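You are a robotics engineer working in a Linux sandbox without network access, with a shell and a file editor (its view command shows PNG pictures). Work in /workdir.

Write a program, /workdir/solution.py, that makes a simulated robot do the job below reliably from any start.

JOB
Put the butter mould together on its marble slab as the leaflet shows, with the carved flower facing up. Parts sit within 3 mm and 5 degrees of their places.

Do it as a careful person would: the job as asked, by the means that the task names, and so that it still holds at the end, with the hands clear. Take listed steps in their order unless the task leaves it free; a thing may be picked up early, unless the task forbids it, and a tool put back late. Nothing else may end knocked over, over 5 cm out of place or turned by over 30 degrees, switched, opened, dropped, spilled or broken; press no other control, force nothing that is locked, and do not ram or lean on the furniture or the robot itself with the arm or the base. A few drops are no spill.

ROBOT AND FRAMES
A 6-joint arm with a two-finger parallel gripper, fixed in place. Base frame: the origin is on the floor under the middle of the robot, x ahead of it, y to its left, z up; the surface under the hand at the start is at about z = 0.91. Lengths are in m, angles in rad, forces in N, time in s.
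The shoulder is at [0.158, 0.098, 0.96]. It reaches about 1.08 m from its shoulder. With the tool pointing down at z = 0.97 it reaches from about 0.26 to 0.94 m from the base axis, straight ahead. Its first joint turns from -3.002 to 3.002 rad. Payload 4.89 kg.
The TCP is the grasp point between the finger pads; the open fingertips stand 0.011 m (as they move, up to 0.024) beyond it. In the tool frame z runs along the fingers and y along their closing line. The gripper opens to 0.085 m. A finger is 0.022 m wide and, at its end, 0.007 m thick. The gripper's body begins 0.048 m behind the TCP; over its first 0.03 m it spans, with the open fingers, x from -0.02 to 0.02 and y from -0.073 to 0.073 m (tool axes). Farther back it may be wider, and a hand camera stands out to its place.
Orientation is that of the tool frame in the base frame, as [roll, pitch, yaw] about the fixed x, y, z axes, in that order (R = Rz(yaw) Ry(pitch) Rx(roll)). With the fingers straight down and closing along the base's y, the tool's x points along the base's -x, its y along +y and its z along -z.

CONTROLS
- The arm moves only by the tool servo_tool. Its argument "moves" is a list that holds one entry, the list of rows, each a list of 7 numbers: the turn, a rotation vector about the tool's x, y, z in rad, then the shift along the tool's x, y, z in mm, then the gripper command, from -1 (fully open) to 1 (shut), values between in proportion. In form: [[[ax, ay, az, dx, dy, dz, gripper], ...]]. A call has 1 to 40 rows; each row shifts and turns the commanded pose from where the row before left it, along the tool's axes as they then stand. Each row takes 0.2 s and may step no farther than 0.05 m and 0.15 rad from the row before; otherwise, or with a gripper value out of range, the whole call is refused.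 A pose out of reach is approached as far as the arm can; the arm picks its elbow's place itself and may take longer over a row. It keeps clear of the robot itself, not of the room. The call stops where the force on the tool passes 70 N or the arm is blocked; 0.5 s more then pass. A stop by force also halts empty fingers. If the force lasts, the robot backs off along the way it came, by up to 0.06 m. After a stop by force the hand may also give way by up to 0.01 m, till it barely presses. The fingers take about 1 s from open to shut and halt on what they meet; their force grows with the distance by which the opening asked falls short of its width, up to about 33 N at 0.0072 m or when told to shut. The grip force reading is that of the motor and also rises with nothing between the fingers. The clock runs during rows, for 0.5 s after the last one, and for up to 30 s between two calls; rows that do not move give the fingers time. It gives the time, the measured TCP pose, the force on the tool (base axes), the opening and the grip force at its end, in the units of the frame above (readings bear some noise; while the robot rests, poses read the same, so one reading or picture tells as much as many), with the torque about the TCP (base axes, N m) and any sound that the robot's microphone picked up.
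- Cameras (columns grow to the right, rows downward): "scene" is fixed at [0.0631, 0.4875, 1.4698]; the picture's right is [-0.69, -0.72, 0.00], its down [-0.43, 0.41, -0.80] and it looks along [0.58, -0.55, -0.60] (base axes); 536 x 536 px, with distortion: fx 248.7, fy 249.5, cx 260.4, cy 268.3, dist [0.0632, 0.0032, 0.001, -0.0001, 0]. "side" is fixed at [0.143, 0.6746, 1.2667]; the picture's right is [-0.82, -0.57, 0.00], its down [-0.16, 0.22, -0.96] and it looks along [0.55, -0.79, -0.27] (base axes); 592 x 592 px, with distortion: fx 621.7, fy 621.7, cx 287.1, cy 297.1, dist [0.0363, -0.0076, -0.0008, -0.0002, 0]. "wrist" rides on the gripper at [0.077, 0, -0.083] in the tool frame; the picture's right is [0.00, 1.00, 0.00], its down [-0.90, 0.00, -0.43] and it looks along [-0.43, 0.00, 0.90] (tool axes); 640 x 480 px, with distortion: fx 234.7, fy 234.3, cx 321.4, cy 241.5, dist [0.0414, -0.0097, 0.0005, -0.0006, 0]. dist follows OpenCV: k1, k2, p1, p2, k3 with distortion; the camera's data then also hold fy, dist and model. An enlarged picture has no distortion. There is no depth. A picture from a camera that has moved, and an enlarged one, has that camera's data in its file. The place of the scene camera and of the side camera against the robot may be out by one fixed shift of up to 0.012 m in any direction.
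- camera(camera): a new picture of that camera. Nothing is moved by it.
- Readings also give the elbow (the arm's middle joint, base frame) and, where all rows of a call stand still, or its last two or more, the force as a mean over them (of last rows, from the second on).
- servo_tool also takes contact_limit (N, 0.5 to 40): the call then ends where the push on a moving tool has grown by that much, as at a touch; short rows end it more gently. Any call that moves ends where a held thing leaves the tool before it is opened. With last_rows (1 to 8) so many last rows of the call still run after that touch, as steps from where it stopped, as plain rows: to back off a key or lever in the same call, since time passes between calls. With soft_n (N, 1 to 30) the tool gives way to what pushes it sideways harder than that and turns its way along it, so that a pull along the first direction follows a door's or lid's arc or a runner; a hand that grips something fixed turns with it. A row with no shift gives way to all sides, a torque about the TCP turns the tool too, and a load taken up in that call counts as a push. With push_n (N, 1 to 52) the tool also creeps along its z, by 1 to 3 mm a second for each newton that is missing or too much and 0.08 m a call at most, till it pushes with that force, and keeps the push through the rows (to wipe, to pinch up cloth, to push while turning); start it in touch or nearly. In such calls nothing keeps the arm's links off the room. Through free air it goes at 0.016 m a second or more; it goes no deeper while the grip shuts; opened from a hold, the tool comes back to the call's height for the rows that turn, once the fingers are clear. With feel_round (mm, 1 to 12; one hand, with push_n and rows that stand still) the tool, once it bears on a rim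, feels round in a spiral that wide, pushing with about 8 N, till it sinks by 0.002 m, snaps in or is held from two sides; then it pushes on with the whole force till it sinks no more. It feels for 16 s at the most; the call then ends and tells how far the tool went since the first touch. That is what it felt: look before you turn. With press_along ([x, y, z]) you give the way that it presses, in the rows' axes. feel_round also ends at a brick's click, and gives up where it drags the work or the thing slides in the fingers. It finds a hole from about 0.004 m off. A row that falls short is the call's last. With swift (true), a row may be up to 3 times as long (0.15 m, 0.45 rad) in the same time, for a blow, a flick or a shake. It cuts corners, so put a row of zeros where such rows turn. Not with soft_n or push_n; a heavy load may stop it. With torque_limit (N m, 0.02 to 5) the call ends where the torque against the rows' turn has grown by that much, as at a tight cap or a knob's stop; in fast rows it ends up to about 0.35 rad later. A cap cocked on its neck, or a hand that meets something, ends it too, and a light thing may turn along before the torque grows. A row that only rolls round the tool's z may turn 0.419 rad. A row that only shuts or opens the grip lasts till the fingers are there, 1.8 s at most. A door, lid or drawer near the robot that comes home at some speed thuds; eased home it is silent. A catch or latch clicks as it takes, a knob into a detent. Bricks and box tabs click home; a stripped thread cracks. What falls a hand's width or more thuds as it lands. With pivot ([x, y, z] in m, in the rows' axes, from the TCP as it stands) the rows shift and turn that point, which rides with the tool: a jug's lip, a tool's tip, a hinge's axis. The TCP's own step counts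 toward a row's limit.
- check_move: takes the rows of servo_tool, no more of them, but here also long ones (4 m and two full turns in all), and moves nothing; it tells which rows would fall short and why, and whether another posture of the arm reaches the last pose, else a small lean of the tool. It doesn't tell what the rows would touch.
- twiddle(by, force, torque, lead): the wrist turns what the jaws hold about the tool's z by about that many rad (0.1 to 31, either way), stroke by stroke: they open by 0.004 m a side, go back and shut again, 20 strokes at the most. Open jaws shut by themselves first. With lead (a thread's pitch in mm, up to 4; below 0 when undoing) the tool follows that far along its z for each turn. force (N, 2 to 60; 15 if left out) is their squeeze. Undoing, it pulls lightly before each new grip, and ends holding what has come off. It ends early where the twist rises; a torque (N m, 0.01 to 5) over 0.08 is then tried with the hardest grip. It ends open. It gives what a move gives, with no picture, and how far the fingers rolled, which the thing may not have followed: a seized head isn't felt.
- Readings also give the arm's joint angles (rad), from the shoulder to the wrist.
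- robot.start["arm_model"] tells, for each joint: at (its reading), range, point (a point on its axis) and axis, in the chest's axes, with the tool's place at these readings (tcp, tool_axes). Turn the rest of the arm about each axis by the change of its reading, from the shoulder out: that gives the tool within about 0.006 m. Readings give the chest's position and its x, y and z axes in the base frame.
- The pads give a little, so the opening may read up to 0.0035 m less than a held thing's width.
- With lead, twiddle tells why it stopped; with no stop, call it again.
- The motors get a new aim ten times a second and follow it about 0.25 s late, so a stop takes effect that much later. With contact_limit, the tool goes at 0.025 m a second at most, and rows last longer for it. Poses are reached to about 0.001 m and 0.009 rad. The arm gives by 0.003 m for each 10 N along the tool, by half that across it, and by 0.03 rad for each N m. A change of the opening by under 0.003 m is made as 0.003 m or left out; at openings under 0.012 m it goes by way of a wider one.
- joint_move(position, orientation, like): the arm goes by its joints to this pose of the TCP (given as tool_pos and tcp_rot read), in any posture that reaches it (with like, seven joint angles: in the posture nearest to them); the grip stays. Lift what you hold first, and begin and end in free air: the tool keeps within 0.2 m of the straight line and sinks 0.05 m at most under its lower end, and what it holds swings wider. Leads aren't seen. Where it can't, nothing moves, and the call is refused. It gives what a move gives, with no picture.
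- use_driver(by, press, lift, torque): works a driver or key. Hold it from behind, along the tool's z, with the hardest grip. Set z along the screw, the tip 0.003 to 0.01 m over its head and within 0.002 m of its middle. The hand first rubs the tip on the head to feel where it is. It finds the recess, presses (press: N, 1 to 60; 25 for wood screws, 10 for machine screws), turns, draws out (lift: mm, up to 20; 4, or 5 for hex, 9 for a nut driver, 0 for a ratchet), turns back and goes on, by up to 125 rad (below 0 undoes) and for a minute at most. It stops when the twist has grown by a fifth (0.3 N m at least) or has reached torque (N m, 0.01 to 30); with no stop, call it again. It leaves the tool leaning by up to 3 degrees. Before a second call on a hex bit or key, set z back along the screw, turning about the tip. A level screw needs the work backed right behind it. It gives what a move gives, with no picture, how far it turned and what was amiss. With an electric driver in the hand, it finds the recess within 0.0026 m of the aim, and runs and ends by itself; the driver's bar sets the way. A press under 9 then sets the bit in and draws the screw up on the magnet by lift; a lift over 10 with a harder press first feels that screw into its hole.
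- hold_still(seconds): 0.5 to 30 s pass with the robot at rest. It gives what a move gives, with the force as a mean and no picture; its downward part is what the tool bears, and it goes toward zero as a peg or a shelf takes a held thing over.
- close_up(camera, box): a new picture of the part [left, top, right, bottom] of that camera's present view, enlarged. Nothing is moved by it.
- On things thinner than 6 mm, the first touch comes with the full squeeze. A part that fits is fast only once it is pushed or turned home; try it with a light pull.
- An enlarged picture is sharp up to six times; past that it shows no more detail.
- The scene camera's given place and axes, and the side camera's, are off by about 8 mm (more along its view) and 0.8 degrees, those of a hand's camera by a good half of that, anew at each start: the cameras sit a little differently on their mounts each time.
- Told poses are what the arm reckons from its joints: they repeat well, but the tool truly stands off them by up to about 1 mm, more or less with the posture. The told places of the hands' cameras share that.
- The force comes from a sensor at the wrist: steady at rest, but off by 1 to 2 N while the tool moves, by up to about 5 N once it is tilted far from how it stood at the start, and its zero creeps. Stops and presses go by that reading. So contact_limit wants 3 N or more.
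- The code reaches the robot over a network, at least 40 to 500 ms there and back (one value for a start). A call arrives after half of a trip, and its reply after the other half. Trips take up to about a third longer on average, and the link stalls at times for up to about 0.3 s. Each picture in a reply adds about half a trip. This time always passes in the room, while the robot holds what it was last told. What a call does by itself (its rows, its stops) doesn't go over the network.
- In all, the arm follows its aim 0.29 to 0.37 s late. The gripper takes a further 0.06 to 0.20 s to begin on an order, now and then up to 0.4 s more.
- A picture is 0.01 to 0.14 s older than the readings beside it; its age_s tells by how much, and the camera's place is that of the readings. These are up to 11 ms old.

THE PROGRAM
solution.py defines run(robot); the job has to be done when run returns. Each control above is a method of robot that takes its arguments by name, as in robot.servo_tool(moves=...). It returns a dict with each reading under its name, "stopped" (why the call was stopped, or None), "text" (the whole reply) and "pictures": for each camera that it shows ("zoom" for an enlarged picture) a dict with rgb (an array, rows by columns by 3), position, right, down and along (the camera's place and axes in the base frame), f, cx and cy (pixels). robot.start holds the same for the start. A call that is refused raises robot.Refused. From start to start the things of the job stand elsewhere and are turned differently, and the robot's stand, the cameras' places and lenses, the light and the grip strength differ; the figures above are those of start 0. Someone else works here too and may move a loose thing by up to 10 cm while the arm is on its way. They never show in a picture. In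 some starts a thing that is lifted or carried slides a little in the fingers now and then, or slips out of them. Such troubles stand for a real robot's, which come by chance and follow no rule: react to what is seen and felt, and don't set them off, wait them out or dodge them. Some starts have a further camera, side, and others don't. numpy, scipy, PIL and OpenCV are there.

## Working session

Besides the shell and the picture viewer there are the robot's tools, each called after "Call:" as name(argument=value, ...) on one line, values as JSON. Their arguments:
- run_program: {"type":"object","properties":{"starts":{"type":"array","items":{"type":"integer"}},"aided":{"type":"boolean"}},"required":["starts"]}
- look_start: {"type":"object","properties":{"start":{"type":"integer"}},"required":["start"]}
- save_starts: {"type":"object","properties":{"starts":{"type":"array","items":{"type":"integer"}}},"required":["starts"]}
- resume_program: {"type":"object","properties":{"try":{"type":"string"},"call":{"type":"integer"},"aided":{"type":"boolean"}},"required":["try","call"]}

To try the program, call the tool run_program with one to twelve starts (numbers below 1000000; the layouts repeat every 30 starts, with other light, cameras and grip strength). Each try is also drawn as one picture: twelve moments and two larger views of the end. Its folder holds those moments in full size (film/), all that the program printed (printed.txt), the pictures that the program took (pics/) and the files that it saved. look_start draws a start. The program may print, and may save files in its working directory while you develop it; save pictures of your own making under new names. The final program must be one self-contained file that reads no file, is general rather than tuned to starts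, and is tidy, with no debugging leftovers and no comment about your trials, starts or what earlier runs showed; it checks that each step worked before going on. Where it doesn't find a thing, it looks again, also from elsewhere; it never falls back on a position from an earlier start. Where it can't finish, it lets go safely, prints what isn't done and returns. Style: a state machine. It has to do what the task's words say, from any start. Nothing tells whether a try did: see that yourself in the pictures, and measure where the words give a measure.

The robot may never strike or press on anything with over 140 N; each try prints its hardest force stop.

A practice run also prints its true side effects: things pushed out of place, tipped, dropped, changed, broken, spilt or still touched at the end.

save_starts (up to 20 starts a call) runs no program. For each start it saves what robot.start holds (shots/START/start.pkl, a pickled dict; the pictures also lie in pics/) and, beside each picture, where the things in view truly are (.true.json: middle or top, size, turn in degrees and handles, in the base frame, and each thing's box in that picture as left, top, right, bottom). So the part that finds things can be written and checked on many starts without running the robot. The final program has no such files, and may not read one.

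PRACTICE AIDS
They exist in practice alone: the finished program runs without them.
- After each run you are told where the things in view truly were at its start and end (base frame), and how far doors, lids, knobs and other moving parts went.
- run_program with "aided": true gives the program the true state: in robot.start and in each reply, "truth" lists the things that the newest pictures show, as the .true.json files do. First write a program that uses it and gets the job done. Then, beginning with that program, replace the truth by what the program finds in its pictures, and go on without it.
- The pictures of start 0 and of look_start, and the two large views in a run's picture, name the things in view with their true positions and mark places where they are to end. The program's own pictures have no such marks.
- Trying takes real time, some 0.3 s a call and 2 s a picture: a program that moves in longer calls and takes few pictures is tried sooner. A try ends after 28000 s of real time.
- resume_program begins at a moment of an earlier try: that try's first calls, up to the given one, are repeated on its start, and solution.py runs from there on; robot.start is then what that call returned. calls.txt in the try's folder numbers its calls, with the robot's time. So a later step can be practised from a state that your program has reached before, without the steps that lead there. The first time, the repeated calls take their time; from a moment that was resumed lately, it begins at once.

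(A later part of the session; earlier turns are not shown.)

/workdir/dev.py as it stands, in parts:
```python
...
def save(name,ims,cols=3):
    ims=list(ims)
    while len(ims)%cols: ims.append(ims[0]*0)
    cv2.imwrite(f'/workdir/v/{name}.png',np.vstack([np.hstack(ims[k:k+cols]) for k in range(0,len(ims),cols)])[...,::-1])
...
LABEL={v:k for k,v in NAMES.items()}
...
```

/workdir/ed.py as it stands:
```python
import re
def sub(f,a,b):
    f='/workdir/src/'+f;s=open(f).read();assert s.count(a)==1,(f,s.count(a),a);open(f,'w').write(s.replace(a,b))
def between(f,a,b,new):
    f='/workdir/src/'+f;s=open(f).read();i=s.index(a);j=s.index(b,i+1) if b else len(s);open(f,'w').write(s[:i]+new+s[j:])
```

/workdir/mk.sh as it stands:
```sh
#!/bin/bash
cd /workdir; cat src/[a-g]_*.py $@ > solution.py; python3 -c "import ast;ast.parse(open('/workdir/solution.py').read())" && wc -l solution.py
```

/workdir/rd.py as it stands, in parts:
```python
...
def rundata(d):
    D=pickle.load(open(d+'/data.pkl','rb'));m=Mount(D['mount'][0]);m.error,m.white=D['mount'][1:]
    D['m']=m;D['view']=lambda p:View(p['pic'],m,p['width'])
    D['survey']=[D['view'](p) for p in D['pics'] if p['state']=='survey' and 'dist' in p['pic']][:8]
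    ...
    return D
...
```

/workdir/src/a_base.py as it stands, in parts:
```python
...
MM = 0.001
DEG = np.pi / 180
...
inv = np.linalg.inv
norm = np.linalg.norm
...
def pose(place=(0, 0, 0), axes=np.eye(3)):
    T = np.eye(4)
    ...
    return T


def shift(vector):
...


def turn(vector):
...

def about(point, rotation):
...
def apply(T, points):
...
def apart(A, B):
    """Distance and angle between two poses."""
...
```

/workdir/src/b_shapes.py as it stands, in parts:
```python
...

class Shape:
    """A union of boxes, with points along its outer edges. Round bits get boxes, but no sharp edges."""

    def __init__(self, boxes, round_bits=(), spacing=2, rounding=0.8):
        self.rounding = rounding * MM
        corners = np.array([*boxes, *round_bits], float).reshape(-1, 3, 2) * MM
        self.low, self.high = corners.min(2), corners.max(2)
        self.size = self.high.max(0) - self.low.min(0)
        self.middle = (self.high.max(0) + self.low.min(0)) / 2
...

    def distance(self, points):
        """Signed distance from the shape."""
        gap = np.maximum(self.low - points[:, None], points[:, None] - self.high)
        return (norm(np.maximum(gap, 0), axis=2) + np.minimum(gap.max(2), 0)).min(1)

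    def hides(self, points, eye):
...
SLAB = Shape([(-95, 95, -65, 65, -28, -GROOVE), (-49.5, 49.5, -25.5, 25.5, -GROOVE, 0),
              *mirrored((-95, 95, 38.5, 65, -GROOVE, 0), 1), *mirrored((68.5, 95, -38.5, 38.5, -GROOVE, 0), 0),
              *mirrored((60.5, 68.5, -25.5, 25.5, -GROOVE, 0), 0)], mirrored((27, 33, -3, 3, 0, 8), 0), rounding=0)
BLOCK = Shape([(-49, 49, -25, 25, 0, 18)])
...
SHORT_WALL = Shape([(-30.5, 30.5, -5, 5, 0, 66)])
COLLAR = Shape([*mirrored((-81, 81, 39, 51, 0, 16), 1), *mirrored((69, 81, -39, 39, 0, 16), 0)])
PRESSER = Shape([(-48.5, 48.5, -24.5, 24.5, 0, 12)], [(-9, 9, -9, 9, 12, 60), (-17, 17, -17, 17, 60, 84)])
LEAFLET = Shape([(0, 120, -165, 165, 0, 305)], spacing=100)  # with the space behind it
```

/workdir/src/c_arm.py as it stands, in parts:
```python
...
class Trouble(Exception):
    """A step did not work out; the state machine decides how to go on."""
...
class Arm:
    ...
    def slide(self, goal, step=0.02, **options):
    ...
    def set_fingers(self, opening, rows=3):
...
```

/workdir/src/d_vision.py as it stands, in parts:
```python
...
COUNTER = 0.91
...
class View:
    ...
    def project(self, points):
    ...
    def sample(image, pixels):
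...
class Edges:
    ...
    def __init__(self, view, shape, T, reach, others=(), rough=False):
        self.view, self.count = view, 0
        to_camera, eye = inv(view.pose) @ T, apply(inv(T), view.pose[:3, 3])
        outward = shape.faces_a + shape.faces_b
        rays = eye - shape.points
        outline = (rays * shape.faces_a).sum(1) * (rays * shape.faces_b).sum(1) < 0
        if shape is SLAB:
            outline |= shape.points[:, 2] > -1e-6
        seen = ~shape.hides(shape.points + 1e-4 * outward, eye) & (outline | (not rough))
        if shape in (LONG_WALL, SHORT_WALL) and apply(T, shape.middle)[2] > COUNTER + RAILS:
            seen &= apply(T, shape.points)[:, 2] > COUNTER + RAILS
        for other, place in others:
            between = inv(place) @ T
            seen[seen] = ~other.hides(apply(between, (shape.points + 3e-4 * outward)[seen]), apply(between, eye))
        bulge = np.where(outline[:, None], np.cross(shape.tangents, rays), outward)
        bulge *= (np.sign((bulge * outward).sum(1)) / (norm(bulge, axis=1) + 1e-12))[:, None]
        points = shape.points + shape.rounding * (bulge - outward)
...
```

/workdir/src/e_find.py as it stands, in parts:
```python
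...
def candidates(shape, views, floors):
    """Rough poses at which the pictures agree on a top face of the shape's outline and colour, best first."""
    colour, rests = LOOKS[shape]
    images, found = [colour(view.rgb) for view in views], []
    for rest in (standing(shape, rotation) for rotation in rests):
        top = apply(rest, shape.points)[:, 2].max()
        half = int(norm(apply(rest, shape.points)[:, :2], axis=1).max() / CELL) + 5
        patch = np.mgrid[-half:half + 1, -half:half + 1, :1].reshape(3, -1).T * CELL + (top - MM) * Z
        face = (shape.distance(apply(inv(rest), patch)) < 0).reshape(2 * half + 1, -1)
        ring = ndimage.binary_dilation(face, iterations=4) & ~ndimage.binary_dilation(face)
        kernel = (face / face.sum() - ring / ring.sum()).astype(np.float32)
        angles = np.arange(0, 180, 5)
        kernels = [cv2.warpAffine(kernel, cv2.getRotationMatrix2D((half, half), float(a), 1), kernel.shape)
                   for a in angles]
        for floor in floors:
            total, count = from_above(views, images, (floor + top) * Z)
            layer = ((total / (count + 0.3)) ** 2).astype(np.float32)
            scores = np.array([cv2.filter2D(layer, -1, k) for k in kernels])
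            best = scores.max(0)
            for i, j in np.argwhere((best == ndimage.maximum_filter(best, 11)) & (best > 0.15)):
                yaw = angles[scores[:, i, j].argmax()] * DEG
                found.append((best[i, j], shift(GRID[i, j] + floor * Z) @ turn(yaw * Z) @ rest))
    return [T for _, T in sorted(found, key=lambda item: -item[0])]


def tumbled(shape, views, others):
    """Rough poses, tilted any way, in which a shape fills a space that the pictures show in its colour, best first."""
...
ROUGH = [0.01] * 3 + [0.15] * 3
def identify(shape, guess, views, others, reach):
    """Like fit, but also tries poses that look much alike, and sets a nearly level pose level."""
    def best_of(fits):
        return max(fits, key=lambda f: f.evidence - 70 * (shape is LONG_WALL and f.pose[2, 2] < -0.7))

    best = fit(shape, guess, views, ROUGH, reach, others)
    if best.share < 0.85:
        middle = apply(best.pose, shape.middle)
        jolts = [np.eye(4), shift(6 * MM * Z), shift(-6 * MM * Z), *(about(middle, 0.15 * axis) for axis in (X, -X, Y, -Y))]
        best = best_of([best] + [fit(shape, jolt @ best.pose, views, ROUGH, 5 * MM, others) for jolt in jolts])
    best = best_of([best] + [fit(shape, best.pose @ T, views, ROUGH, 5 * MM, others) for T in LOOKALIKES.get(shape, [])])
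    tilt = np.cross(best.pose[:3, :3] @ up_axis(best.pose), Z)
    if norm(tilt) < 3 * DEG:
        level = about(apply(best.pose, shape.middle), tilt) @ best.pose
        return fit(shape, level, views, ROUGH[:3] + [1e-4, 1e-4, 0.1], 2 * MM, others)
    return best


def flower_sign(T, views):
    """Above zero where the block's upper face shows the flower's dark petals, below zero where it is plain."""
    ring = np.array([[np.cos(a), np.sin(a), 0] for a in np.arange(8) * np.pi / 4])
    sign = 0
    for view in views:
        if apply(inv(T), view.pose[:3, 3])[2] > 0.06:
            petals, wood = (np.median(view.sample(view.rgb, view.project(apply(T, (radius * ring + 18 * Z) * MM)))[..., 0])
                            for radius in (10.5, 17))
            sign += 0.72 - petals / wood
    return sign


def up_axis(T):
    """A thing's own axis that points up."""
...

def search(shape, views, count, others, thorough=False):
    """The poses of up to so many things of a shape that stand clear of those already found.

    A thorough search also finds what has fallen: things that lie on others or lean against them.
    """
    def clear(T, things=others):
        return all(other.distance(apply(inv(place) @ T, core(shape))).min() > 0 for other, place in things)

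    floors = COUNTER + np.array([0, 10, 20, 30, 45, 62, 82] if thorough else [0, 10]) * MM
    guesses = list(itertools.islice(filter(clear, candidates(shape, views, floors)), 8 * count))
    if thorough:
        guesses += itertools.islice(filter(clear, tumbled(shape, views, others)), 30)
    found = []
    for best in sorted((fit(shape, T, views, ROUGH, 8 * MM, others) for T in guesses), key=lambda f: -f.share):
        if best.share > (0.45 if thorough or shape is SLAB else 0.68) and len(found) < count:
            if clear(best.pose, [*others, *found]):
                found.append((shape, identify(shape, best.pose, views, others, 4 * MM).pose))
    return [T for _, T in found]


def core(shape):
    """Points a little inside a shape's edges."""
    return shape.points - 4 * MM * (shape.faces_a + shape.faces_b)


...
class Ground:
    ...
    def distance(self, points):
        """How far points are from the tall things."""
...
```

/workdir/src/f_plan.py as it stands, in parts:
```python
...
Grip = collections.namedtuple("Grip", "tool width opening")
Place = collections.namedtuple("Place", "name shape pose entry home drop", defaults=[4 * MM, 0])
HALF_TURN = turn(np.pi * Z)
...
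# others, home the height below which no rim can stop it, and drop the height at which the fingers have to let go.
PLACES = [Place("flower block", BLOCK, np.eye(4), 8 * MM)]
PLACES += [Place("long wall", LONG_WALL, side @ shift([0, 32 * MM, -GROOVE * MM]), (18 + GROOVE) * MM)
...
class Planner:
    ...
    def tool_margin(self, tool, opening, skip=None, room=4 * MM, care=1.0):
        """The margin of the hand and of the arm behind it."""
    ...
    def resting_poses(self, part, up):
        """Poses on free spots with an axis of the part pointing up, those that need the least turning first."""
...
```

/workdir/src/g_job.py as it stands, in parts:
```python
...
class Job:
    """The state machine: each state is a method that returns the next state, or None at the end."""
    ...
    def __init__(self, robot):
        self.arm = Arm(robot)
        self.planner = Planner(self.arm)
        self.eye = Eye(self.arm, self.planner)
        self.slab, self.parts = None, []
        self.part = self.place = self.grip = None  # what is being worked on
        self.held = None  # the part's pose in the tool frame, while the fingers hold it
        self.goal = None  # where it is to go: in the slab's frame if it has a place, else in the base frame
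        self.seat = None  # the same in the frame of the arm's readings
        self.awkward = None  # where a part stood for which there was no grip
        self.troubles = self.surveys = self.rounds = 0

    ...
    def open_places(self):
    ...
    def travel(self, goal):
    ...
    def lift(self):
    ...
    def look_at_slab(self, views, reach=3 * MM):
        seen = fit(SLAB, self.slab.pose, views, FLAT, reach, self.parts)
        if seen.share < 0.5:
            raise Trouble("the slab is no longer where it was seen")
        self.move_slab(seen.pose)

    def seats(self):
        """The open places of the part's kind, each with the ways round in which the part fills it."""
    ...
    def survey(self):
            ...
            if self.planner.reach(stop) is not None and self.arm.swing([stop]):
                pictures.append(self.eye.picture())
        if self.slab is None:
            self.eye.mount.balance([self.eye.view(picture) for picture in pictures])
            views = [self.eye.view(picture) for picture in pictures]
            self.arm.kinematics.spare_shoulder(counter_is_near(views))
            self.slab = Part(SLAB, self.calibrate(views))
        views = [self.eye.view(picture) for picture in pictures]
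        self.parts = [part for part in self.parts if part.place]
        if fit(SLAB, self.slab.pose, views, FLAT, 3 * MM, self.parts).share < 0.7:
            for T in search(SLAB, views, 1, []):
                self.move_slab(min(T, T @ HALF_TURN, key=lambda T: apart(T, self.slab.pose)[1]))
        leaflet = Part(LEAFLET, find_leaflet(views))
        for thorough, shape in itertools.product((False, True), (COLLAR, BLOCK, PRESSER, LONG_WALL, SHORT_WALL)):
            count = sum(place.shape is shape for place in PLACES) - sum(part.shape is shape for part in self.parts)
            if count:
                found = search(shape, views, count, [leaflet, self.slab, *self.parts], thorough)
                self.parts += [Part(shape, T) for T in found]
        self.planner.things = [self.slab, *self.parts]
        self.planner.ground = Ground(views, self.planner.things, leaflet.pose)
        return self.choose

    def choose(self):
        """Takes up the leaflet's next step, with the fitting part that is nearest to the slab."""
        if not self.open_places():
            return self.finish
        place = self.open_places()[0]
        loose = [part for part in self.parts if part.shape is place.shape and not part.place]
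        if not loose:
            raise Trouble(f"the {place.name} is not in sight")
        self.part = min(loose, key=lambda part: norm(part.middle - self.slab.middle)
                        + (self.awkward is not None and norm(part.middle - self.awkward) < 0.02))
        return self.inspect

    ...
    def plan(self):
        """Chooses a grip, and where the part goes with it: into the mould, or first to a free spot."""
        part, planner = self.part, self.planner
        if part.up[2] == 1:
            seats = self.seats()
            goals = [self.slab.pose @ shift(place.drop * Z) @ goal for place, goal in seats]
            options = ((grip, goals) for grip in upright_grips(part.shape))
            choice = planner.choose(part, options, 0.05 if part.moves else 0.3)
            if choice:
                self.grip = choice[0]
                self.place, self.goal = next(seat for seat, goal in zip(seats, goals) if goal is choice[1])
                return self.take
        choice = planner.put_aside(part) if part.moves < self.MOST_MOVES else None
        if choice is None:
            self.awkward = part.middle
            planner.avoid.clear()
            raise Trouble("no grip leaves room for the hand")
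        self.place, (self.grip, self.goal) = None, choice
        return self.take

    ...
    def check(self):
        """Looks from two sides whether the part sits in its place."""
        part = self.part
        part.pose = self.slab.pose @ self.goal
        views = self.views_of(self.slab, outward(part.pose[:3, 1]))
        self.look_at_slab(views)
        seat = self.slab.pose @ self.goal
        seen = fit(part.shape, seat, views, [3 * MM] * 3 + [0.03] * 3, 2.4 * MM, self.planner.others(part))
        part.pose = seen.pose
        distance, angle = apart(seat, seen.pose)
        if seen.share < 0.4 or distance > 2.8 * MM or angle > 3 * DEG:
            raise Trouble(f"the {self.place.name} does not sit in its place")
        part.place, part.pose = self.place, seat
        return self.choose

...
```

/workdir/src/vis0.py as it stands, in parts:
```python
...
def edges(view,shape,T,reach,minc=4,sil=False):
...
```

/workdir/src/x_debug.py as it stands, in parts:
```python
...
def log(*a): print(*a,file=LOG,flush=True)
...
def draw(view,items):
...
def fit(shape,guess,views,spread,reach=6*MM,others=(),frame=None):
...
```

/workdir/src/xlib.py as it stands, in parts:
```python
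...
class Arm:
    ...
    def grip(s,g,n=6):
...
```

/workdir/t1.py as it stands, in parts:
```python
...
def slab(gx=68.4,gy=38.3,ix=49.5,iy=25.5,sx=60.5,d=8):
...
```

View /workdir/v/a.png

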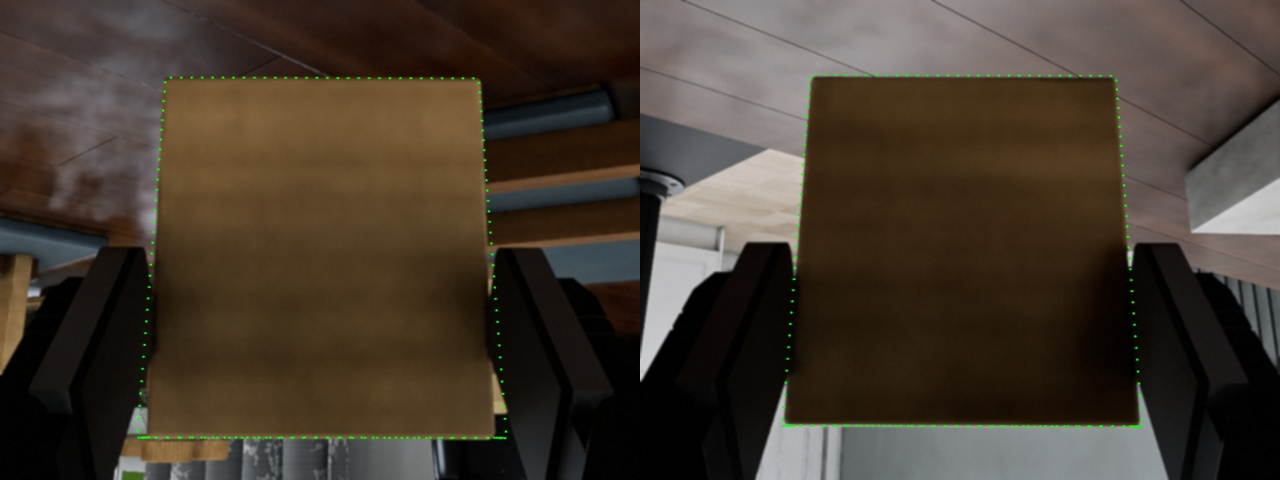

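```bash
cd /workdir && cat > t31.py <<'E'
from rd import *
import sys
def events(pat):
    for d in sorted(glob.glob(pat)):
        D=rundata(d)
        for P in D['plans']:
            ps=[p for p in D['pics'] if p['state']=='inspect' and P['n']-5<=p['n']<=P['n']][-2:]
            if len(ps)<2: continue
            things=[(globals()[n],T) for n,T,i in P['things']]
            shape,T=things.pop(P['part'])
            yield d.split('/')[-1],P['n'],shape,T,things,[D['view'](p) for p in ps]
def tilt(T): return np.degrees(np.arccos(min(1,np.abs(T[2,:3]).max())))
def low(shape,T): return (apply(T,shape.skin)[:,2].min()-COUNTER)/MM
if __name__=='__main__':
  for d,n,shape,T,others,views in events('runs/0[12][1789]_start*'):
    if not .5<tilt(T)<14: continue
    a=fit(shape,T,views,ROUGH,2*MM,others)
    t=np.cross(T[:3,:3]@up_axis(T),Z);level=about(apply(T,shape.middle),t/norm(t)*np.arcsin(norm(t)))@T
    b=fit(shape,level,views,ROUGH[:3]+[1e-4,1e-4,.1],5*MM,others)
    print(d,n,LABEL[shape][:12],up_axis(T),'tilt %.1f low %.1f sh %.2f ev %.0f | level low %.1f sh %.2f ev %.0f'%(tilt(a.pose),low(shape,a.pose),a.share,a.evidence,low(shape,b.pose),b.share,b.evidence))
E
python3 t31.py
```

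```text
Traceback (most recent call last):
  File "/workdir/t31.py", line 15, in <module>
    for d,n,shape,T,others,views in events('runs/0[12][1789]_start*'):
                                    ~~~~~~^^^^^^^^^^^^^^^^^^^^^^^^^^^
  File "/workdir/t31.py", line 5, in events
    D=rundata(d)
  File "/workdir/rd.py", line 6, in rundata
    D['survey']=[D['view'](p) for p in D['pics'] if p['state']=='survey' and 'dist' in p['pic']][:8]
                                       ~^^^^^^^^
KeyError: 'pics'
```

```bash
cd /workdir && sed -i "s#events('runs/0\[12\]\[1789\]_start\*')#itertools.chain(events('runs/01[789]_start*'),events('runs/02[1-9]_start*'))#" t31.py && python3 t31.py
```

```text
017_start10 155 mould collar [0. 0. 1.] tilt 3.7 low 0.8 sh 0.98 ev 842 | level low 6.8 sh 0.73 ev 450
017_start11 54 long mould w [-0. -1. -0.] tilt 6.9 low 4.3 sh 0.98 ev 494 | level low 2.8 sh 0.85 ev 283
017_start12 190 mould collar [0. 0. 1.] tilt 6.3 low -1.8 sh 0.97 ev 830 | level low 6.7 sh 0.58 ev 83
017_start2 241 mould collar [0. 0. 1.] tilt 4.1 low 0.3 sh 0.97 ev 834 | level low 7.3 sh 0.72 ev 406
017_start3 58 long mould w [0. 1. 0.] tilt 9.6 low -0.5 sh 0.90 ev 360 | level low 3.9 sh 0.62 ev 136
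017_start3 85 long mould w [0. 1. 0.] tilt 7.1 low 0.7 sh 0.89 ev 356 | level low 8.3 sh 0.70 ev 129
017_start3 163 long mould w [0. 0. 1.] tilt 7.3 low 0.5 sh 0.97 ev 337 | level low 6.0 sh 0.49 ev 70Traceback (most recent call last):
  File "/workdir/t31.py", line 15, in <module>
    for d,n,shape,T,others,views in itertools.chain(events('runs/01[789]_start*'),events('runs/02[1-9]_start*')):
                                    ~~~~~~~~~~~~~~~^^^^^^^^^^^^^^^^^^^^^^^^^^^^^^^^^^^^^^^^^^^^^^^^^^^^^^^^^^^^^
  File "/workdir/t31.py", line 5, in events
    D=rundata(d)
  File "/workdir/rd.py", line 4, in rundata
    D=pickle.load(open(d+'/data.pkl','rb'));m=Mount(D['mount'][0]);m.error,m.white=D['mount'][1:]
                  ~~~~^^^^^^^^^^^^^^^^^^^^
FileNotFoundError: [Errno 2] No such file or directory: 'runs/017_start6/data.pkl'
```

```bash
cd /workdir && sed -i "s#        D=rundata(d)#        if not glob.glob(d+'/data.pkl'): continue\n        D=rundata(d)#; s#01\[789\]#01[89]#" t31.py && python3 t31.py
```

```text
018_start13 204 long mould w [-0. -1. -0.] tilt 6.7 low -3.8 sh 0.92 ev 459 | level low -2.3 sh 0.85 ev 285
018_start13 353 mould collar [0. 0. 1.] tilt 4.7 low -0.7 sh 0.98 ev 846 | level low 6.1 sh 0.65 ev 289
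018_start15 55 long mould w [0. 1. 0.] tilt 4.3 low -0.4 sh 0.90 ev 344 | level low 5.0 sh 0.79 ev 198
018_start16 186 mould collar [0. 0. 1.] tilt 4.3 low -0.5 sh 0.98 ev 842 | level low 7.2 sh 0.71 ev 304
018_start18 156 mould collar [0. 0. 1.] tilt 4.1 low 0.1 sh 0.94 ev 808 | level low 7.0 sh 0.69 ev 378
018_start21 234 mould collar [0. 0. 1.] tilt 4.8 low 0.9 sh 0.83 ev 626 | level low 8.6 sh 0.64 ev 304
019_start20 163 mould collar [0. 0. 1.] tilt 4.0 low 0.7 sh 0.85 ev 639 | level low 8.2 sh 0.63 ev 305
019_start21 169 mould collar [0. 0. 1.] tilt 4.8 low 0.9 sh 0.85 ev 647 | level low 9.3 sh 0.58 ev 237
019_start22 115 long mould w [0. 0. 1.] tilt 6.4 low -0.1 sh 0.83 ev 243 | level low 5.1 sh 0.44 ev 46
019_start22 196 mould collar [0. 0. 1.] tilt 3.7 low 0.6 sh 0.89 ev 681 | level low 7.5 sh 0.67 ev 362
019_start23 202 mould collar [0. 0. 1.] tilt 3.8 low 0.3 sh 0.98 ev 843 | level low 6.6 sh 0.75 ev 453
019_start24 197 mould collar [0. 0. 1.] tilt 6.0 low 0.7 sh 0.96 ev 781 | level low 11.9 sh 0.55 ev 60
019_start25 235 mould collar [0. 0. 1.] tilt 3.6 low 1.0 sh 0.98 ev 839 | level low 7.0 sh 0.83 ev 581
019_start26 186 mould collar [0. 0. 1.] tilt 5.7 low 0.3 sh 0.92 ev 782 | level low 5.1 sh 0.66 ev 308
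019_start27 168 mould collar [0. 0. 1.] tilt 4.6 low -0.0 sh 0.98 ev 841 | level low 6.6 sh 0.62 ev 256
021_start28 167 mould collar [0. 0. 1.] tilt 5.9 low 0.2 sh 0.91 ev 774 | level low 8.2 sh 0.62 ev 271
021_start32 346 short mould  [-1. -0. -0.] tilt 7.0 low 8.6 sh 0.70 ev 37 | level low 2.5 sh 0.61 ev 34
021_start33 57 long mould w [0. 1. 0.] tilt 9.5 low 0.3 sh 0.78 ev 300 | level low 4.7 sh 0.58 ev 114
021_start33 141 long mould w [0. 0. 1.] tilt 7.7 low -0.5 sh 0.93 ev 290 | level low 5.3 sh 0.45 ev 37
021_start34 83 long mould w [0. 1. 0.] tilt 5.8 low 0.1 sh 0.80 ev 305 | level low 6.5 sh 0.64 ev 103
021_start34 204 mould collar [0. 0. 1.] tilt 3.5 low 0.6 sh 0.96 ev 793 | level low 6.6 sh 0.73 ev 469
021_start37 225 short mould  [-0. -1. -0.] tilt 8.2 low -3.7 sh 0.84 ev 132 | level low -0.1 sh 0.96 ev 196
021_start37 268 short mould  [-0. -1. -0.] tilt 8.3 low -3.8 sh 0.86 ev 138 | level low -0.1 sh 0.96 ev 195
021_start37 309 short mould  [-0. -1. -0.] tilt 8.2 low -4.0 sh 0.96 ev 165 | level low -0.5 sh 0.96 ev 195
021_start37 337 short mould  [-0. -1. -0.] tilt 8.1 low -4.1 sh 0.96 ev 163 | level low -0.5 sh 0.96 ev 195
021_start37 380 short mould  [-0. -1. -0.] tilt 7.9 low -3.8 sh 0.85 ev 135 | level low -0.2 sh 0.96 ev 195
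021_start37 532 mould collar [0. 0. 1.] tilt 5.2 low 0.4 sh 0.95 ev 812 | level low 9.7 sh 0.65 ev 282
```

```bash
cd /workdir && for d in runs/01[6789]_start* runs/021_start*; do [ -f $d/log.txt ] && awk -v d=${d#runs/} '/^[a-z_]+ #/{st=$1;p=$4; if($1=="take")n++} /SLID/{s=$0; sub(/.*\[/,"",s); split(s,a," "); if(a[5]^2>9) o=o" "n":"substr(p,1,2)"~"int(a[5])"/"int(a[3])} /TROUBLE.*slipped/{o=o" "n":"substr(p,1,2)"!"st} END{if(o)print d,n,o}' $d/log.txt; done
```

```text
017_start12 8  5:SH~3/-9
017_start6 723  164:CO~-4/-5 399:CO~-3/-5
017_start8 16  3:LO~3/-2 4:SH!take 5:SH!take
017_start9 8  2:LO!take 3:LO~3/-2
018_start13 13  1:BL!carry 4:LO!carry 9:SH!carry
018_start15 11  3:LO~-3/-3 4:LO~-4/-3 6:SH!take
018_start17 8  2:LO~-10/-9
018_start21 7  3:LO~-6/-4 3:LO~5/2 7:CO!set_down
019_start21 7  1:BL~-15/-9 2:LO~6/-5
019_start22 9  3:LO!carry
019_start23 9  3:LO!take 8:PR!take
019_start25 9  4:SH!take 6:SH!take
021_start32 5  3:LO~-4/-2 5:SH~-23/-5 5:SH!recover
021_start35 10  1:BL!carry 2:BL!carry 3:BL~-29/13 3:BL~8/-3
021_start37 18  1:BL~-5/-3 2:LO!take 5:LO!take 7:SH!carry 16:CO!take
```

```bash
cd /workdir && cat > t32.py <<'E'
from rd import *
# share of each place's shape at its seat in the check views, for the part just placed and for the open places
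out=collections.defaultdict(list)
for d in sorted(glob.glob('runs/02[1-9]_start*')+glob.glob('runs/019_start*')):
    if not glob.glob(d+'/data.pkl'): continue
    D=rundata(d);st={p['n']:p['state'] for p in D['pics']}
    for n,name,guess,spread,reach,others,frame,T in D['fits']:
        if st.get(n)!='check' or name=='SLAB': continue
        views=[D['view'](p) for p in [p for p in D['pics'] if p['n']<=n][-2:]]
        others=[(globals()[a],b) for a,b in others];slab=others[0][1];shape=globals()[name]
        f=fit(shape,guess,views,spread,reach,others);out[name,'in'].append(f.share)
        allp=others+[(shape,T)]
        pl=next((p for p in PLACES if not any(s is p.shape and norm(apply(U,s.middle)-apply(slab@p.pose,s.middle))<.004 for s,U in allp)),None)
        if pl:
            f=fit(pl.shape,slab@pl.pose,views,spread,reach,allp);dd,aa=apart(f.pose,slab@pl.pose)
            out[[k for k,v in globals().items() if v is pl.shape][0],'empty'].append(f.share*(dd<.0028 and aa<3*DEG))
for k,v in sorted(out.items()): print(k,np.sort(v).round(2))
E
python3 t32.py
```

```text
('BLOCK', 'in') [0.74 0.74 0.76 0.8  0.83 0.85 0.88 0.89 0.9  0.93 0.96 0.96 0.96 0.96 0.96 0.97]
('COLLAR', 'empty') [0.   0.04 0.04 0.04 0.05 0.05 0.05 0.05 0.05 0.06 0.06 0.06 0.06 0.07 0.11]
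('COLLAR', 'in') [0.74 0.78 0.78 0.84 0.89 0.9  0.91 0.91 0.93 0.93 0.95 0.98 0.98 0.99 0.99]
('LONG_WALL', 'empty') [0.   0.03 0.05 0.18 0.2  0.24 0.25 0.25 0.26 0.26 0.26 0.26 0.26 0.26 0.26 0.26 0.27 0.27 0.28 0.28 0.29 0.3  0.3  0.31 0.31 0.31 0.33 0.33 0.34 0.35 0.36 0.37]
('LONG_WALL', 'in') [0.71 0.73 0.84 0.84 0.85 0.85 0.88 0.89 0.89 0.89 0.89 0.89 0.9  0.9  0.91 0.92 0.93 0.93 0.93 0.93 0.93 0.93 0.94 0.94 0.94 0.94 0.95 0.95 0.95 0.95 0.95 0.95]
('PRESSER', 'empty') [0.   0.01 0.08 0.11 0.13 0.14 0.18 0.2  0.22 0.23 0.27 0.28 0.3  0.31 0.32]
('PRESSER', 'in') [0.63 0.64 0.66 0.68 0.68 0.68 0.74 0.75 0.77 0.8  0.81 0.83 0.85 0.87 0.89]
('SHORT_WALL', 'empty') [0.21 0.22 0.23 0.23 0.25 0.25 0.25 0.25 0.27 0.27 0.27 0.28 0.28 0.28 0.28 0.29 0.3  0.3  0.3  0.31 0.32 0.32 0.33 0.33 0.33 0.34 0.34 0.35 0.36 0.39 0.42 0.44]
('SHORT_WALL', 'in') [0.8  0.82 0.83 0.83 0.86 0.86 0.87 0.87 0.87 0.87 0.87 0.88 0.88 0.88 0.88 0.88 0.88 0.89 0.89 0.89 0.89 0.89 0.89 0.89 0.89 0.89 0.89 0.89 0.89 0.89 0.89]
```

```bash
cd /workdir && python3 - <<'E'
from ed import *
between('e_find.py','''    tilt = np.cross(best.pose[:3, :3] @ up_axis(best.pose), Z)''','''

def flower_sign''','''    tilt = np.cross(best.pose[:3, :3] @ up_axis(best.pose), Z)
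    if norm(tilt) > 14 * DEG:
        return best
    level = about(apply(best.pose, shape.middle), tilt) @ best.pose
    level = fit(shape, level, views, ROUGH[:3] + [1e-4, 1e-4, 0.1], 2 * MM + 0.02 * norm(tilt), others)
    return level if norm(tilt) < 3 * DEG or level.evidence > 0.95 * best.evidence else best
''')
between('e_find.py','''def search(''','''

def core(''','''def search(shape, views, count, others, hints=(), doubts=(), thorough=False):
    """The poses of up to so many things of a shape that stand clear of those already found.

    Hints are poses worth trying, doubts are points where a closer look showed nothing. A thorough search also finds
    what has fallen: things that lie on others or lean against them.
    """
    def clear(T, things=others):
        return all(other.distance(apply(inv(place) @ T, core(shape))).min() > 0 for other, place in things)

    def rank(seen):
        return 0.15 * sum(norm(apply(seen.pose, shape.middle) - point) < 0.03 for point in doubts) - seen.share

    floors = COUNTER + np.array([0, 10, 20, 30, 45, 62, 82] if thorough else [0, 10]) * MM
    guesses = list(itertools.islice(filter(clear, candidates(shape, views, floors)), 8 * count))
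    if thorough:
        guesses += itertools.islice(filter(clear, tumbled(shape, views, others)), 30)
    fits = [fit(shape, T, views, ROUGH, 8 * MM, others) for T in guesses]
    fits += [fit(shape, T, views, ROUGH, 2 * MM, others) for T in hints]
    found = []
    for best in sorted(fits, key=rank):
        if best.share > (0.45 if thorough or shape is SLAB else 0.68) and len(found) < count:
            if clear(best.pose, [*others, *found]):
                found.append((shape, identify(shape, best.pose, views, others, 4 * MM).pose))
    return [T for _, T in found]
''')
sub('g_job.py','''        self.parts = [part for part in self.parts if part.place]
''','''        loose = [part for part in self.parts if not part.place]
        self.parts = [part for part in self.parts if part.place]
''')
sub('g_job.py','''                found = search(shape, views, count, [leaflet, self.slab, *self.parts], thorough)
''','''                hints = [part.pose for part in loose if part.shape is shape]
                hints += [self.slab.pose @ place.pose for place in self.open_places() if place.shape is shape and thorough]
                found = search(shape, views, count, [leaflet, self.slab, *self.parts], hints, self.doubts, thorough)
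''')
sub('g_job.py','''        self.awkward = None  # where a part stood for which there was no grip
''','''        self.doubts = []  # points where a closer look showed no part, or one for which there was no grip
''')
sub('g_job.py','''                        + (self.awkward is not None and norm(part.middle - self.awkward) < 0.02))''','''                        + sum(norm(part.middle - point) < 0.02 for point in self.doubts))''')
sub('g_job.py','''            self.awkward = part.middle
''','''            self.doubts.append(part.middle)
''')
sub('g_job.py','''        if seen.share < 0.5:
            raise Trouble("the part is no longer where it was seen")
        part.pose = seen.pose
        flipped''','''        if seen.share < 0.5:
            self.doubts.append(part.middle)
            raise Trouble("the part is no longer where it was seen")
        part.pose = seen.pose
        flipped''')
sub('g_job.py','seen.share < 0.4 or distance > 2.8','seen.share < 0.5 or distance > 2.8')
sub('f_plan.py','defaults=[4 * MM, 0])','defaults=[7 * MM, 0])')
sub('f_plan.py','Place("flower block", BLOCK, np.eye(4), 8 * MM)','Place("flower block", BLOCK, np.eye(4), 8 * MM, 4 * MM)')
E
cat > t33.py <<'E'
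from rd import *
def surveys(D):
    out=[];cur=[]
    for p in D['pics']:
        if p['state']=='survey' and 'dist' in p['pic']: cur.append(p)
        elif cur and p['state']!='survey': out.append(cur);cur=[]
        if len(cur)>1 and cur[-1]['n']-cur[-2]['n']>4 and p is cur[-1]: out.append(cur[:-1]);cur=cur[-1:]
    return out+([cur] if cur else [])
if __name__=='__main__':
  for d in sorted(glob.glob('runs/021_start3[257]')+glob.glob('runs/019_start2[235]')):
    D=rundata(d)
    for S in surveys(D)[1:6]:
        n=S[0]['n'];P=[P for P in D['plans'] if P['n']<n][-1]
        things=[(globals()[a],T) for a,T,i in P['things'] if i is not None or a=='SLAB'];done=[i for a,T,i in P['things']]
        views=[D['view'](p) for p in S];slab=things[0][1]
        o=[]
        for i,pl in enumerate(PLACES):
            if i in done: continue
            f=fit(pl.shape,slab@pl.pose,views,ROUGH,2*MM,things);o.append('%s %.2f/%.0f'%(pl.name[:5],f.share,apart(f.pose,slab@pl.pose)[0]/MM))
        print(d[5:],n,*o)
E
python3 t33.py
```

```text
019_start22 97 long  0.15/2 short 0.24/3 short 0.35/2 colla 0.21/4 press 0.65/8
019_start22 206 colla 0.35/2 press 0.22/2
019_start22 227 colla 0.29/7 press 0.23/1
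019_start22 250 colla 0.18/2 press 0.45/2
019_start23 97 long  0.28/4 short 0.45/3 short 0.16/3 colla 0.29/3 press 0.74/6
019_start23 241 press 0.57/2
019_start25 132 short 0.42/2 short 0.43/2 colla 0.23/4 press 0.81/5
019_start25 192 short 0.17/1 colla 0.42/1 press 0.69/5
021_start32 178 short 0.79/6 colla 0.32/3 press 0.47/3
021_start32 202 short 0.77/3 colla 0.38/2 press 0.48/3
021_start32 220 short 0.75/1 colla 0.37/3 press 0.45/4
021_start32 240 short 0.75/3 colla 0.31/3 press 0.36/2
021_start32 264 short 0.75/3 colla 0.40/3 press 0.49/5
021_start35 45 flowe 0.60/1 long  0.18/3 long  0.24/5 short 0.11/4 short 0.28/5 colla 0.15/3 press 0.28/4
021_start35 77 flowe 0.51/1 long  0.20/3 long  0.28/3 short 0.12/4 short 0.20/3 colla 0.14/4 press 0.21/1
021_start37 73 long  0.30/5 long  0.38/5 short 0.36/5 short 0.11/3 colla 0.35/4 press 0.85/3
021_start37 150 long  0.29/6 short 0.20/2 short 0.24/3 colla 0.16/1 press 0.81/3
021_start37 207 short 0.42/1 short 0.35/2 colla 0.30/1 press 0.61/2
021_start37 250 short 0.55/1 short 0.36/1 colla 0.45/1 press 0.63/3
021_start37 293 short 0.36/1 short 0.33/2 colla 0.26/1 press 0.55/4
```

```bash
cd /workdir && ls runs/021_start28/*PRESS*; python3 - <<'E'
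import cv2,numpy as np,glob
f=sorted(glob.glob('/workdir/runs/021_start28/*PRESS*'))
a=[cv2.imread(f[k]) for k in(0,-1)]
cv2.imwrite('/workdir/v/a.png',np.vstack(a))
E
```

```text
runs/021_start28/fit_195_PRESSER.jpg
runs/021_start28/fit_198_PRESSER.jpg
runs/021_start28/fit_200_PRESSER.jpg
runs/021_start28/fit_206_PRESSER.jpg
runs/021_start28/fit_209_PRESSER.jpg
runs/021_start28/fit_219_PRESSER.jpg
```

View /workdir/v/a.png

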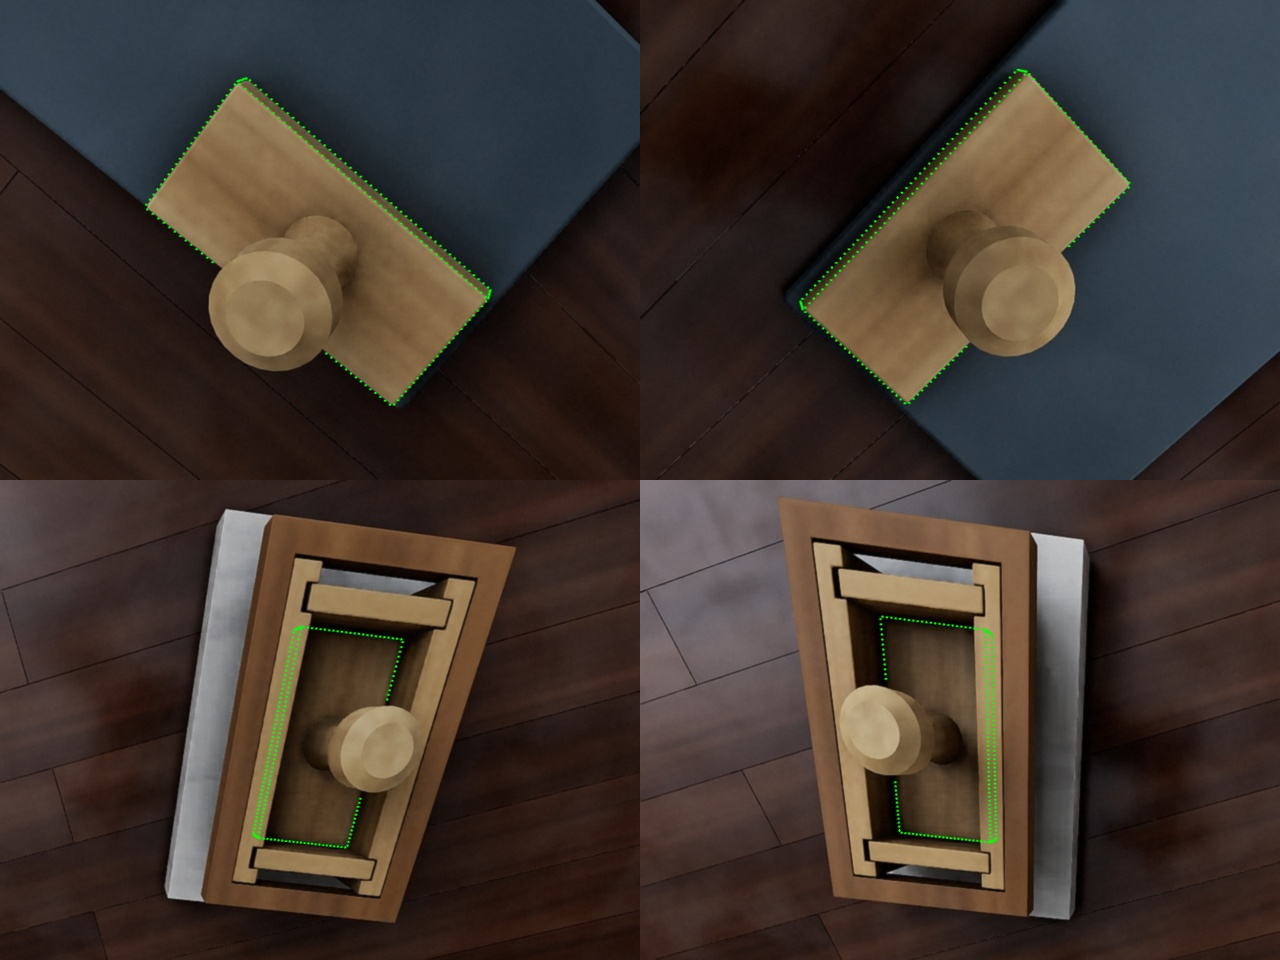

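```bash
cd /workdir && cat > t34.py <<'E'
from t31 import *
rs,zs=np.arange(6,20,.25),np.arange(40,92,.5);S=np.zeros((len(rs),len(zs)));a=np.linspace(0,2*np.pi,90,endpoint=False);k=0
for d,n,shape,T,others,views in events('runs/021_start*'):
    if shape is not PRESSER: continue
    for v in views:
        g=norm(np.dstack([cv2.Sobel(v.rgb,-1,1,0),cv2.Sobel(v.rgb,-1,0,1)]),axis=2);g=np.minimum(g,40).astype(np.float32);k+=1
        for i,r in enumerate(rs):
            P=np.stack(np.broadcast_arrays(r*np.cos(a),r*np.sin(a),zs[:,None]),-1)*MM
            S[i]+=v.sample(g,v.project(apply(T,P))).mean(1)
S/=k
for i,j in np.argwhere((S==ndimage.maximum_filter(S,9))&(S>10)): print(rs[i],zs[j],S[i,j].round(1))
E
python3 t34.py
```

```text
6.0 40.0 19.3
6.0 60.5 14.9
6.0 80.0 13.6
6.0 87.0 13.1
6.75 48.0 19.6
7.5 76.0 20.2
8.5 53.0 19.3
10.0 84.0 34.4
11.5 89.5 27.7
11.75 40.5 20.8
12.0 64.5 20.4
13.75 40.0 21.1
14.5 72.5 25.7
16.0 78.5 38.3
16.25 63.5 25.6
17.0 66.5 25.8
18.75 62.5 22.5
19.5 50.5 19.0
```

```bash
cd /workdir && python3 - <<'E'
from ed import *
between('b_shapes.py','class Shape:','    def distance(self, points):','''def ring(radius, height, upper, lower):
    """Edge points round the z axis (mm), between two faces whose normals rise by so many degrees."""
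    rows = []
    for angle in np.linspace(0, 2 * np.pi, round(np.pi * radius), endpoint=False):
        out = np.cos(angle) * X + np.sin(angle) * Y
        faces = [np.cos(rise * DEG) * out + np.sin(rise * DEG) * Z for rise in (upper, lower)]
        rows.append(np.r_[(radius * out + height * Z) * MM, np.cross(Z, out), *faces, True])
    return rows


class Shape:
    """A union of boxes, with points along its outer edges. Round bits get boxes too, but only rings as edges."""

    def __init__(self, boxes, round_bits=(), rings=(), spacing=2, rounding=0.8):
        self.rounding = rounding * MM
        corners = np.array([*boxes, *round_bits], float).reshape(-1, 3, 2) * MM
        self.low, self.high = corners.min(2), corners.max(2)
        self.size = self.high.max(0) - self.low.min(0)
        self.middle = (self.high.max(0) + self.low.min(0)) / 2
        rows = list(rings)
        for index, (low, high) in enumerate(zip(self.low, self.high)):
            for along, a, b in ((X, Y, Z), (Y, Z, X), (Z, X, Y)):
                count = max(2, round((high - low) @ along / (spacing * MM)))
                shares = (np.arange(count)[:, None] + 0.5) / count - 0.5
                for u, v in ((a, b), (a, -b), (-a, b), (-a, -b)):
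                    points = (low + high) / 2 + (high - low) * (shares * along + (u + v) / 2)
                    outer = np.all([self.distance(points + 1e-5 * d) > 0 for d in (u - v, v - u, u + v)], 0)
                    rows += [np.r_[p, along, u, v, index < len(boxes)] for p in points[outer]]
        rows = np.array(rows)
        self.skin = rows[:, :3]
        self.points, self.tangents, self.faces_a, self.faces_b = np.split(rows[rows[:, 12] > 0, :12], 4, 1)
        self.round = np.arange(len(self.points)) < len(rings)

''')
sub('b_shapes.py','''[(-9, 9, -9, 9, 12, 60), (-17, 17, -17, 17, 60, 84)])''','''[(-9, 9, -9, 9, 12, 60), (-17, 17, -17, 17, 60, 78), (-8, 8, -8, 8, 78, 84)],
                ring(10.3, 84.6, 90, 47) + ring(16.6, 78.9, 47, 10))''')
sub('d_vision.py','''        outline = (rays * shape.faces_a).sum(1) * (rays * shape.faces_b).sum(1) < 0
''','''        facing = np.sum([(rays * faces).sum(1) > 0 for faces in (shape.faces_a, shape.faces_b)], 0)
        outline = (facing == 1) | shape.round
''')
sub('d_vision.py','''        seen = ~shape.hides(shape.points + 1e-4 * outward, eye) & (outline | (not rough))''','''        seen = (facing > 0) & ~shape.hides(shape.points + 1e-4 * outward, eye) & (outline | (not rough))''')
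sub('e_find.py','''        top = apply(rest, shape.points)[:, 2].max()''','''        top = apply(rest, shape.points[~shape.round])[:, 2].max()''')
E
grep -n "np.r_\[.*\*faces" src/b_shapes.py; python3 --version
cat > t35.py <<'E'
from t31 import *
from t33 import surveys
out=collections.defaultdict(list);ims=[]
for d in sorted(glob.glob('runs/021_start*')+glob.glob('runs/019_start*')):
    D=rundata(d);st={p['n']:p['state'] for p in D['pics']};last=None
    for n,name,guess,spread,reach,others,frame,T in D['fits']:
        views=lambda:[D['view'](p) for p in [p for p in D['pics'] if p['n']<=n][-2 if st[n]=='check' else -1:]]
        others=[(globals()[a],b) for a,b in others]
        if name=='COLLAR' and st[n]=='check':
            seat=others[0][1]@PLACES[-1].pose;f=identify(PRESSER,seat,views(),others+[(COLLAR,T)],7*MM);out['empty'].append((f.share,apart(f.pose,seat)[0]/MM))
        if name!='PRESSER' or n==last: continue
        last=n;v=views();f=fit(PRESSER,guess,v,spread,reach,others,frame);out[st[n]].append((f.share,apart(f.pose,T)[0]/MM))
        if d.endswith('t28'): ims.append(draw(v[0],[(PRESSER,f.pose)]))
    for S in surveys(D)[1:3]:
        n=S[0]['n'];P=[P for P in D['plans'] if P['n']<n][-1]
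        things=[(globals()[a],T) for a,T,i in P['things'] if i is not None or a=='SLAB']
        f=fit(PRESSER,things[0][1]@PLACES[-1].pose,[D['view'](p) for p in S],ROUGH,2*MM,things);out['survey empty'].append((f.share,0))
for k,v in out.items(): v=np.array(v);print(k,np.sort(v[:,0]).round(2),'moved',v[:,1].max().round(1))
save('a',[ims[k] for k in(0,2)],2)
E
python3 t35.py
```

```text
19:        rows.append(np.r_[(radius * out + height * Z) * MM, np.cross(Z, out), *faces, True])
Python 3.13.15
empty [0.15 0.15 0.16 0.18 0.19 0.2  0.21 0.21 0.21 0.23 0.24 0.24 0.25 0.26 0.27] moved 10.1
take [0.77 0.8  0.8  0.8  0.8  0.81 0.81 0.81 0.82 0.82 0.82 0.82 0.83 0.83 0.83 0.83 0.83 0.83 0.84 0.84 0.84 0.84 0.84 0.84 0.84 0.85 0.85 0.85 0.85 0.86 0.86 0.86] moved 0.3
line_up [0.61 0.65 0.66 0.7  0.73 0.76 0.77 0.78 0.78 0.79 0.79 0.79 0.79 0.79 0.79 0.79 0.8  0.8  0.8  0.8  0.81 0.81 0.81 0.82 0.82 0.82 0.83 0.84 0.85 0.86] moved 0.3
check [0.58 0.62 0.64 0.64 0.65 0.66 0.67 0.68 0.7  0.72 0.73 0.74 0.74 0.75 0.78] moved 0.8
survey empty [0.21 0.22 0.23 0.26 0.3  0.4  0.42 0.42 0.42 0.44 0.45 0.53] moved 0.0
```

View /workdir/v/a.png

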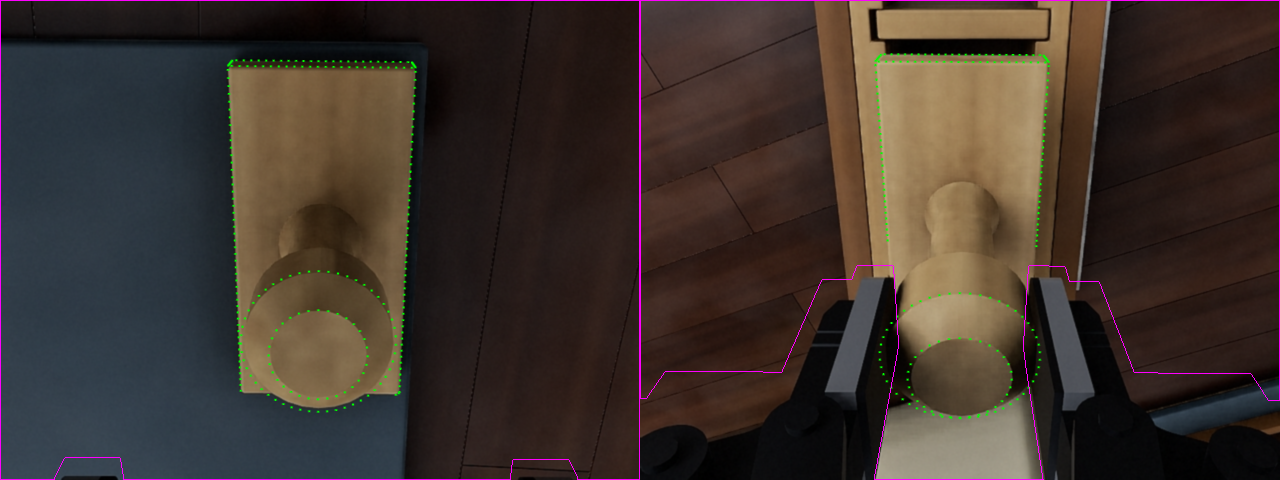

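```bash
cd /workdir && python3 - <<'E'
from ed import *
sub('b_shapes.py','rows.append(np.r_[(radius * out + height * Z) * MM, np.cross(Z, out), *faces, True])','rows.append(np.hstack([(radius * out + height * Z) * MM, np.cross(Z, out), *faces, True]))')
E
cat > src/x_stage.py <<'E'

import os,re
START=int(re.findall(r'start(\d+)',os.getcwd())[-1]) if re.findall(r'start(\d+)',os.getcwd()) else 0
# place index -> (kind, dx, dy, yaw)
STAGES={
 58:{0:('mould',12,14,15),6:('lie',0,0,0)},
 59:{1:('mould',5,-16,12),6:('lie',1,0,0)},
 44:{3:('mould',0,-28,0),5:('mould',10,14,8)},
 46:{4:('mould',6,-22,25),6:('mould',8,12,14)},
 47:{2:('mould',-8,-9,6),5:('mould',-22,-5,-12)},
 48:{4:('mould',-5,-35,80),6:('lie',0,0,0)},
}.get(START,{})
_line_up=Job.line_up
def line_up(self):
    k=next(k for k,p in enumerate(PLACES) if p is self.place)
    k=min(k for k,p in enumerate(PLACES) if p.shape is self.place.shape and True)+sum(p.shape is self.part.shape and p.place is not None for p in self.parts)
    if k not in STAGES: return _line_up(self)
    kind,dx,dy,yaw=STAGES.pop(k);arm=self.arm;log('STAGE',k,kind,dx,dy,yaw)
    if kind=='mould':
        seat=self.slab.pose@self.goal
        if self.part.shape is SHORT_WALL and (seat[:3,1]@(seat[:3,3]-self.slab.middle))<0: dy=-dy
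        T=seat@shift([dx*MM,dy*MM,0])@turn(yaw*DEG*Z)
        arm.slide(shift((self.place.entry+.03)*Z)@T@inv(self.held),.01)
        arm.slide(T@inv(self.held),.002,contact_limit=3)
    else:
        opts=[shift(.06*Z)@T@turn(s*(65 if dx else 55)*DEG*(Y if dx else X)) for T in self.planner.resting_poses(self.part,Z) for s in(1,-1)]
        T=next(T for T in opts if all(self.planner.tool_margin(shift(h*Z)@T@inv(self.held),.06,self.part)>.5 for h in(-.03,.05)))
        self.travel(T@inv(self.held));arm.slide(shift(-.05*Z)@arm.aim,.002,contact_limit=3)
    arm.set_fingers(min(self.grip.width+(.05 if kind=='lie' else .012),.085),5);self.held=None;self.lift()
    raise Trouble('staged')
Job.line_up=line_up
E
./mk.sh src/x_debug.py src/x_stage.py
```

```text
1531 solution.py
```

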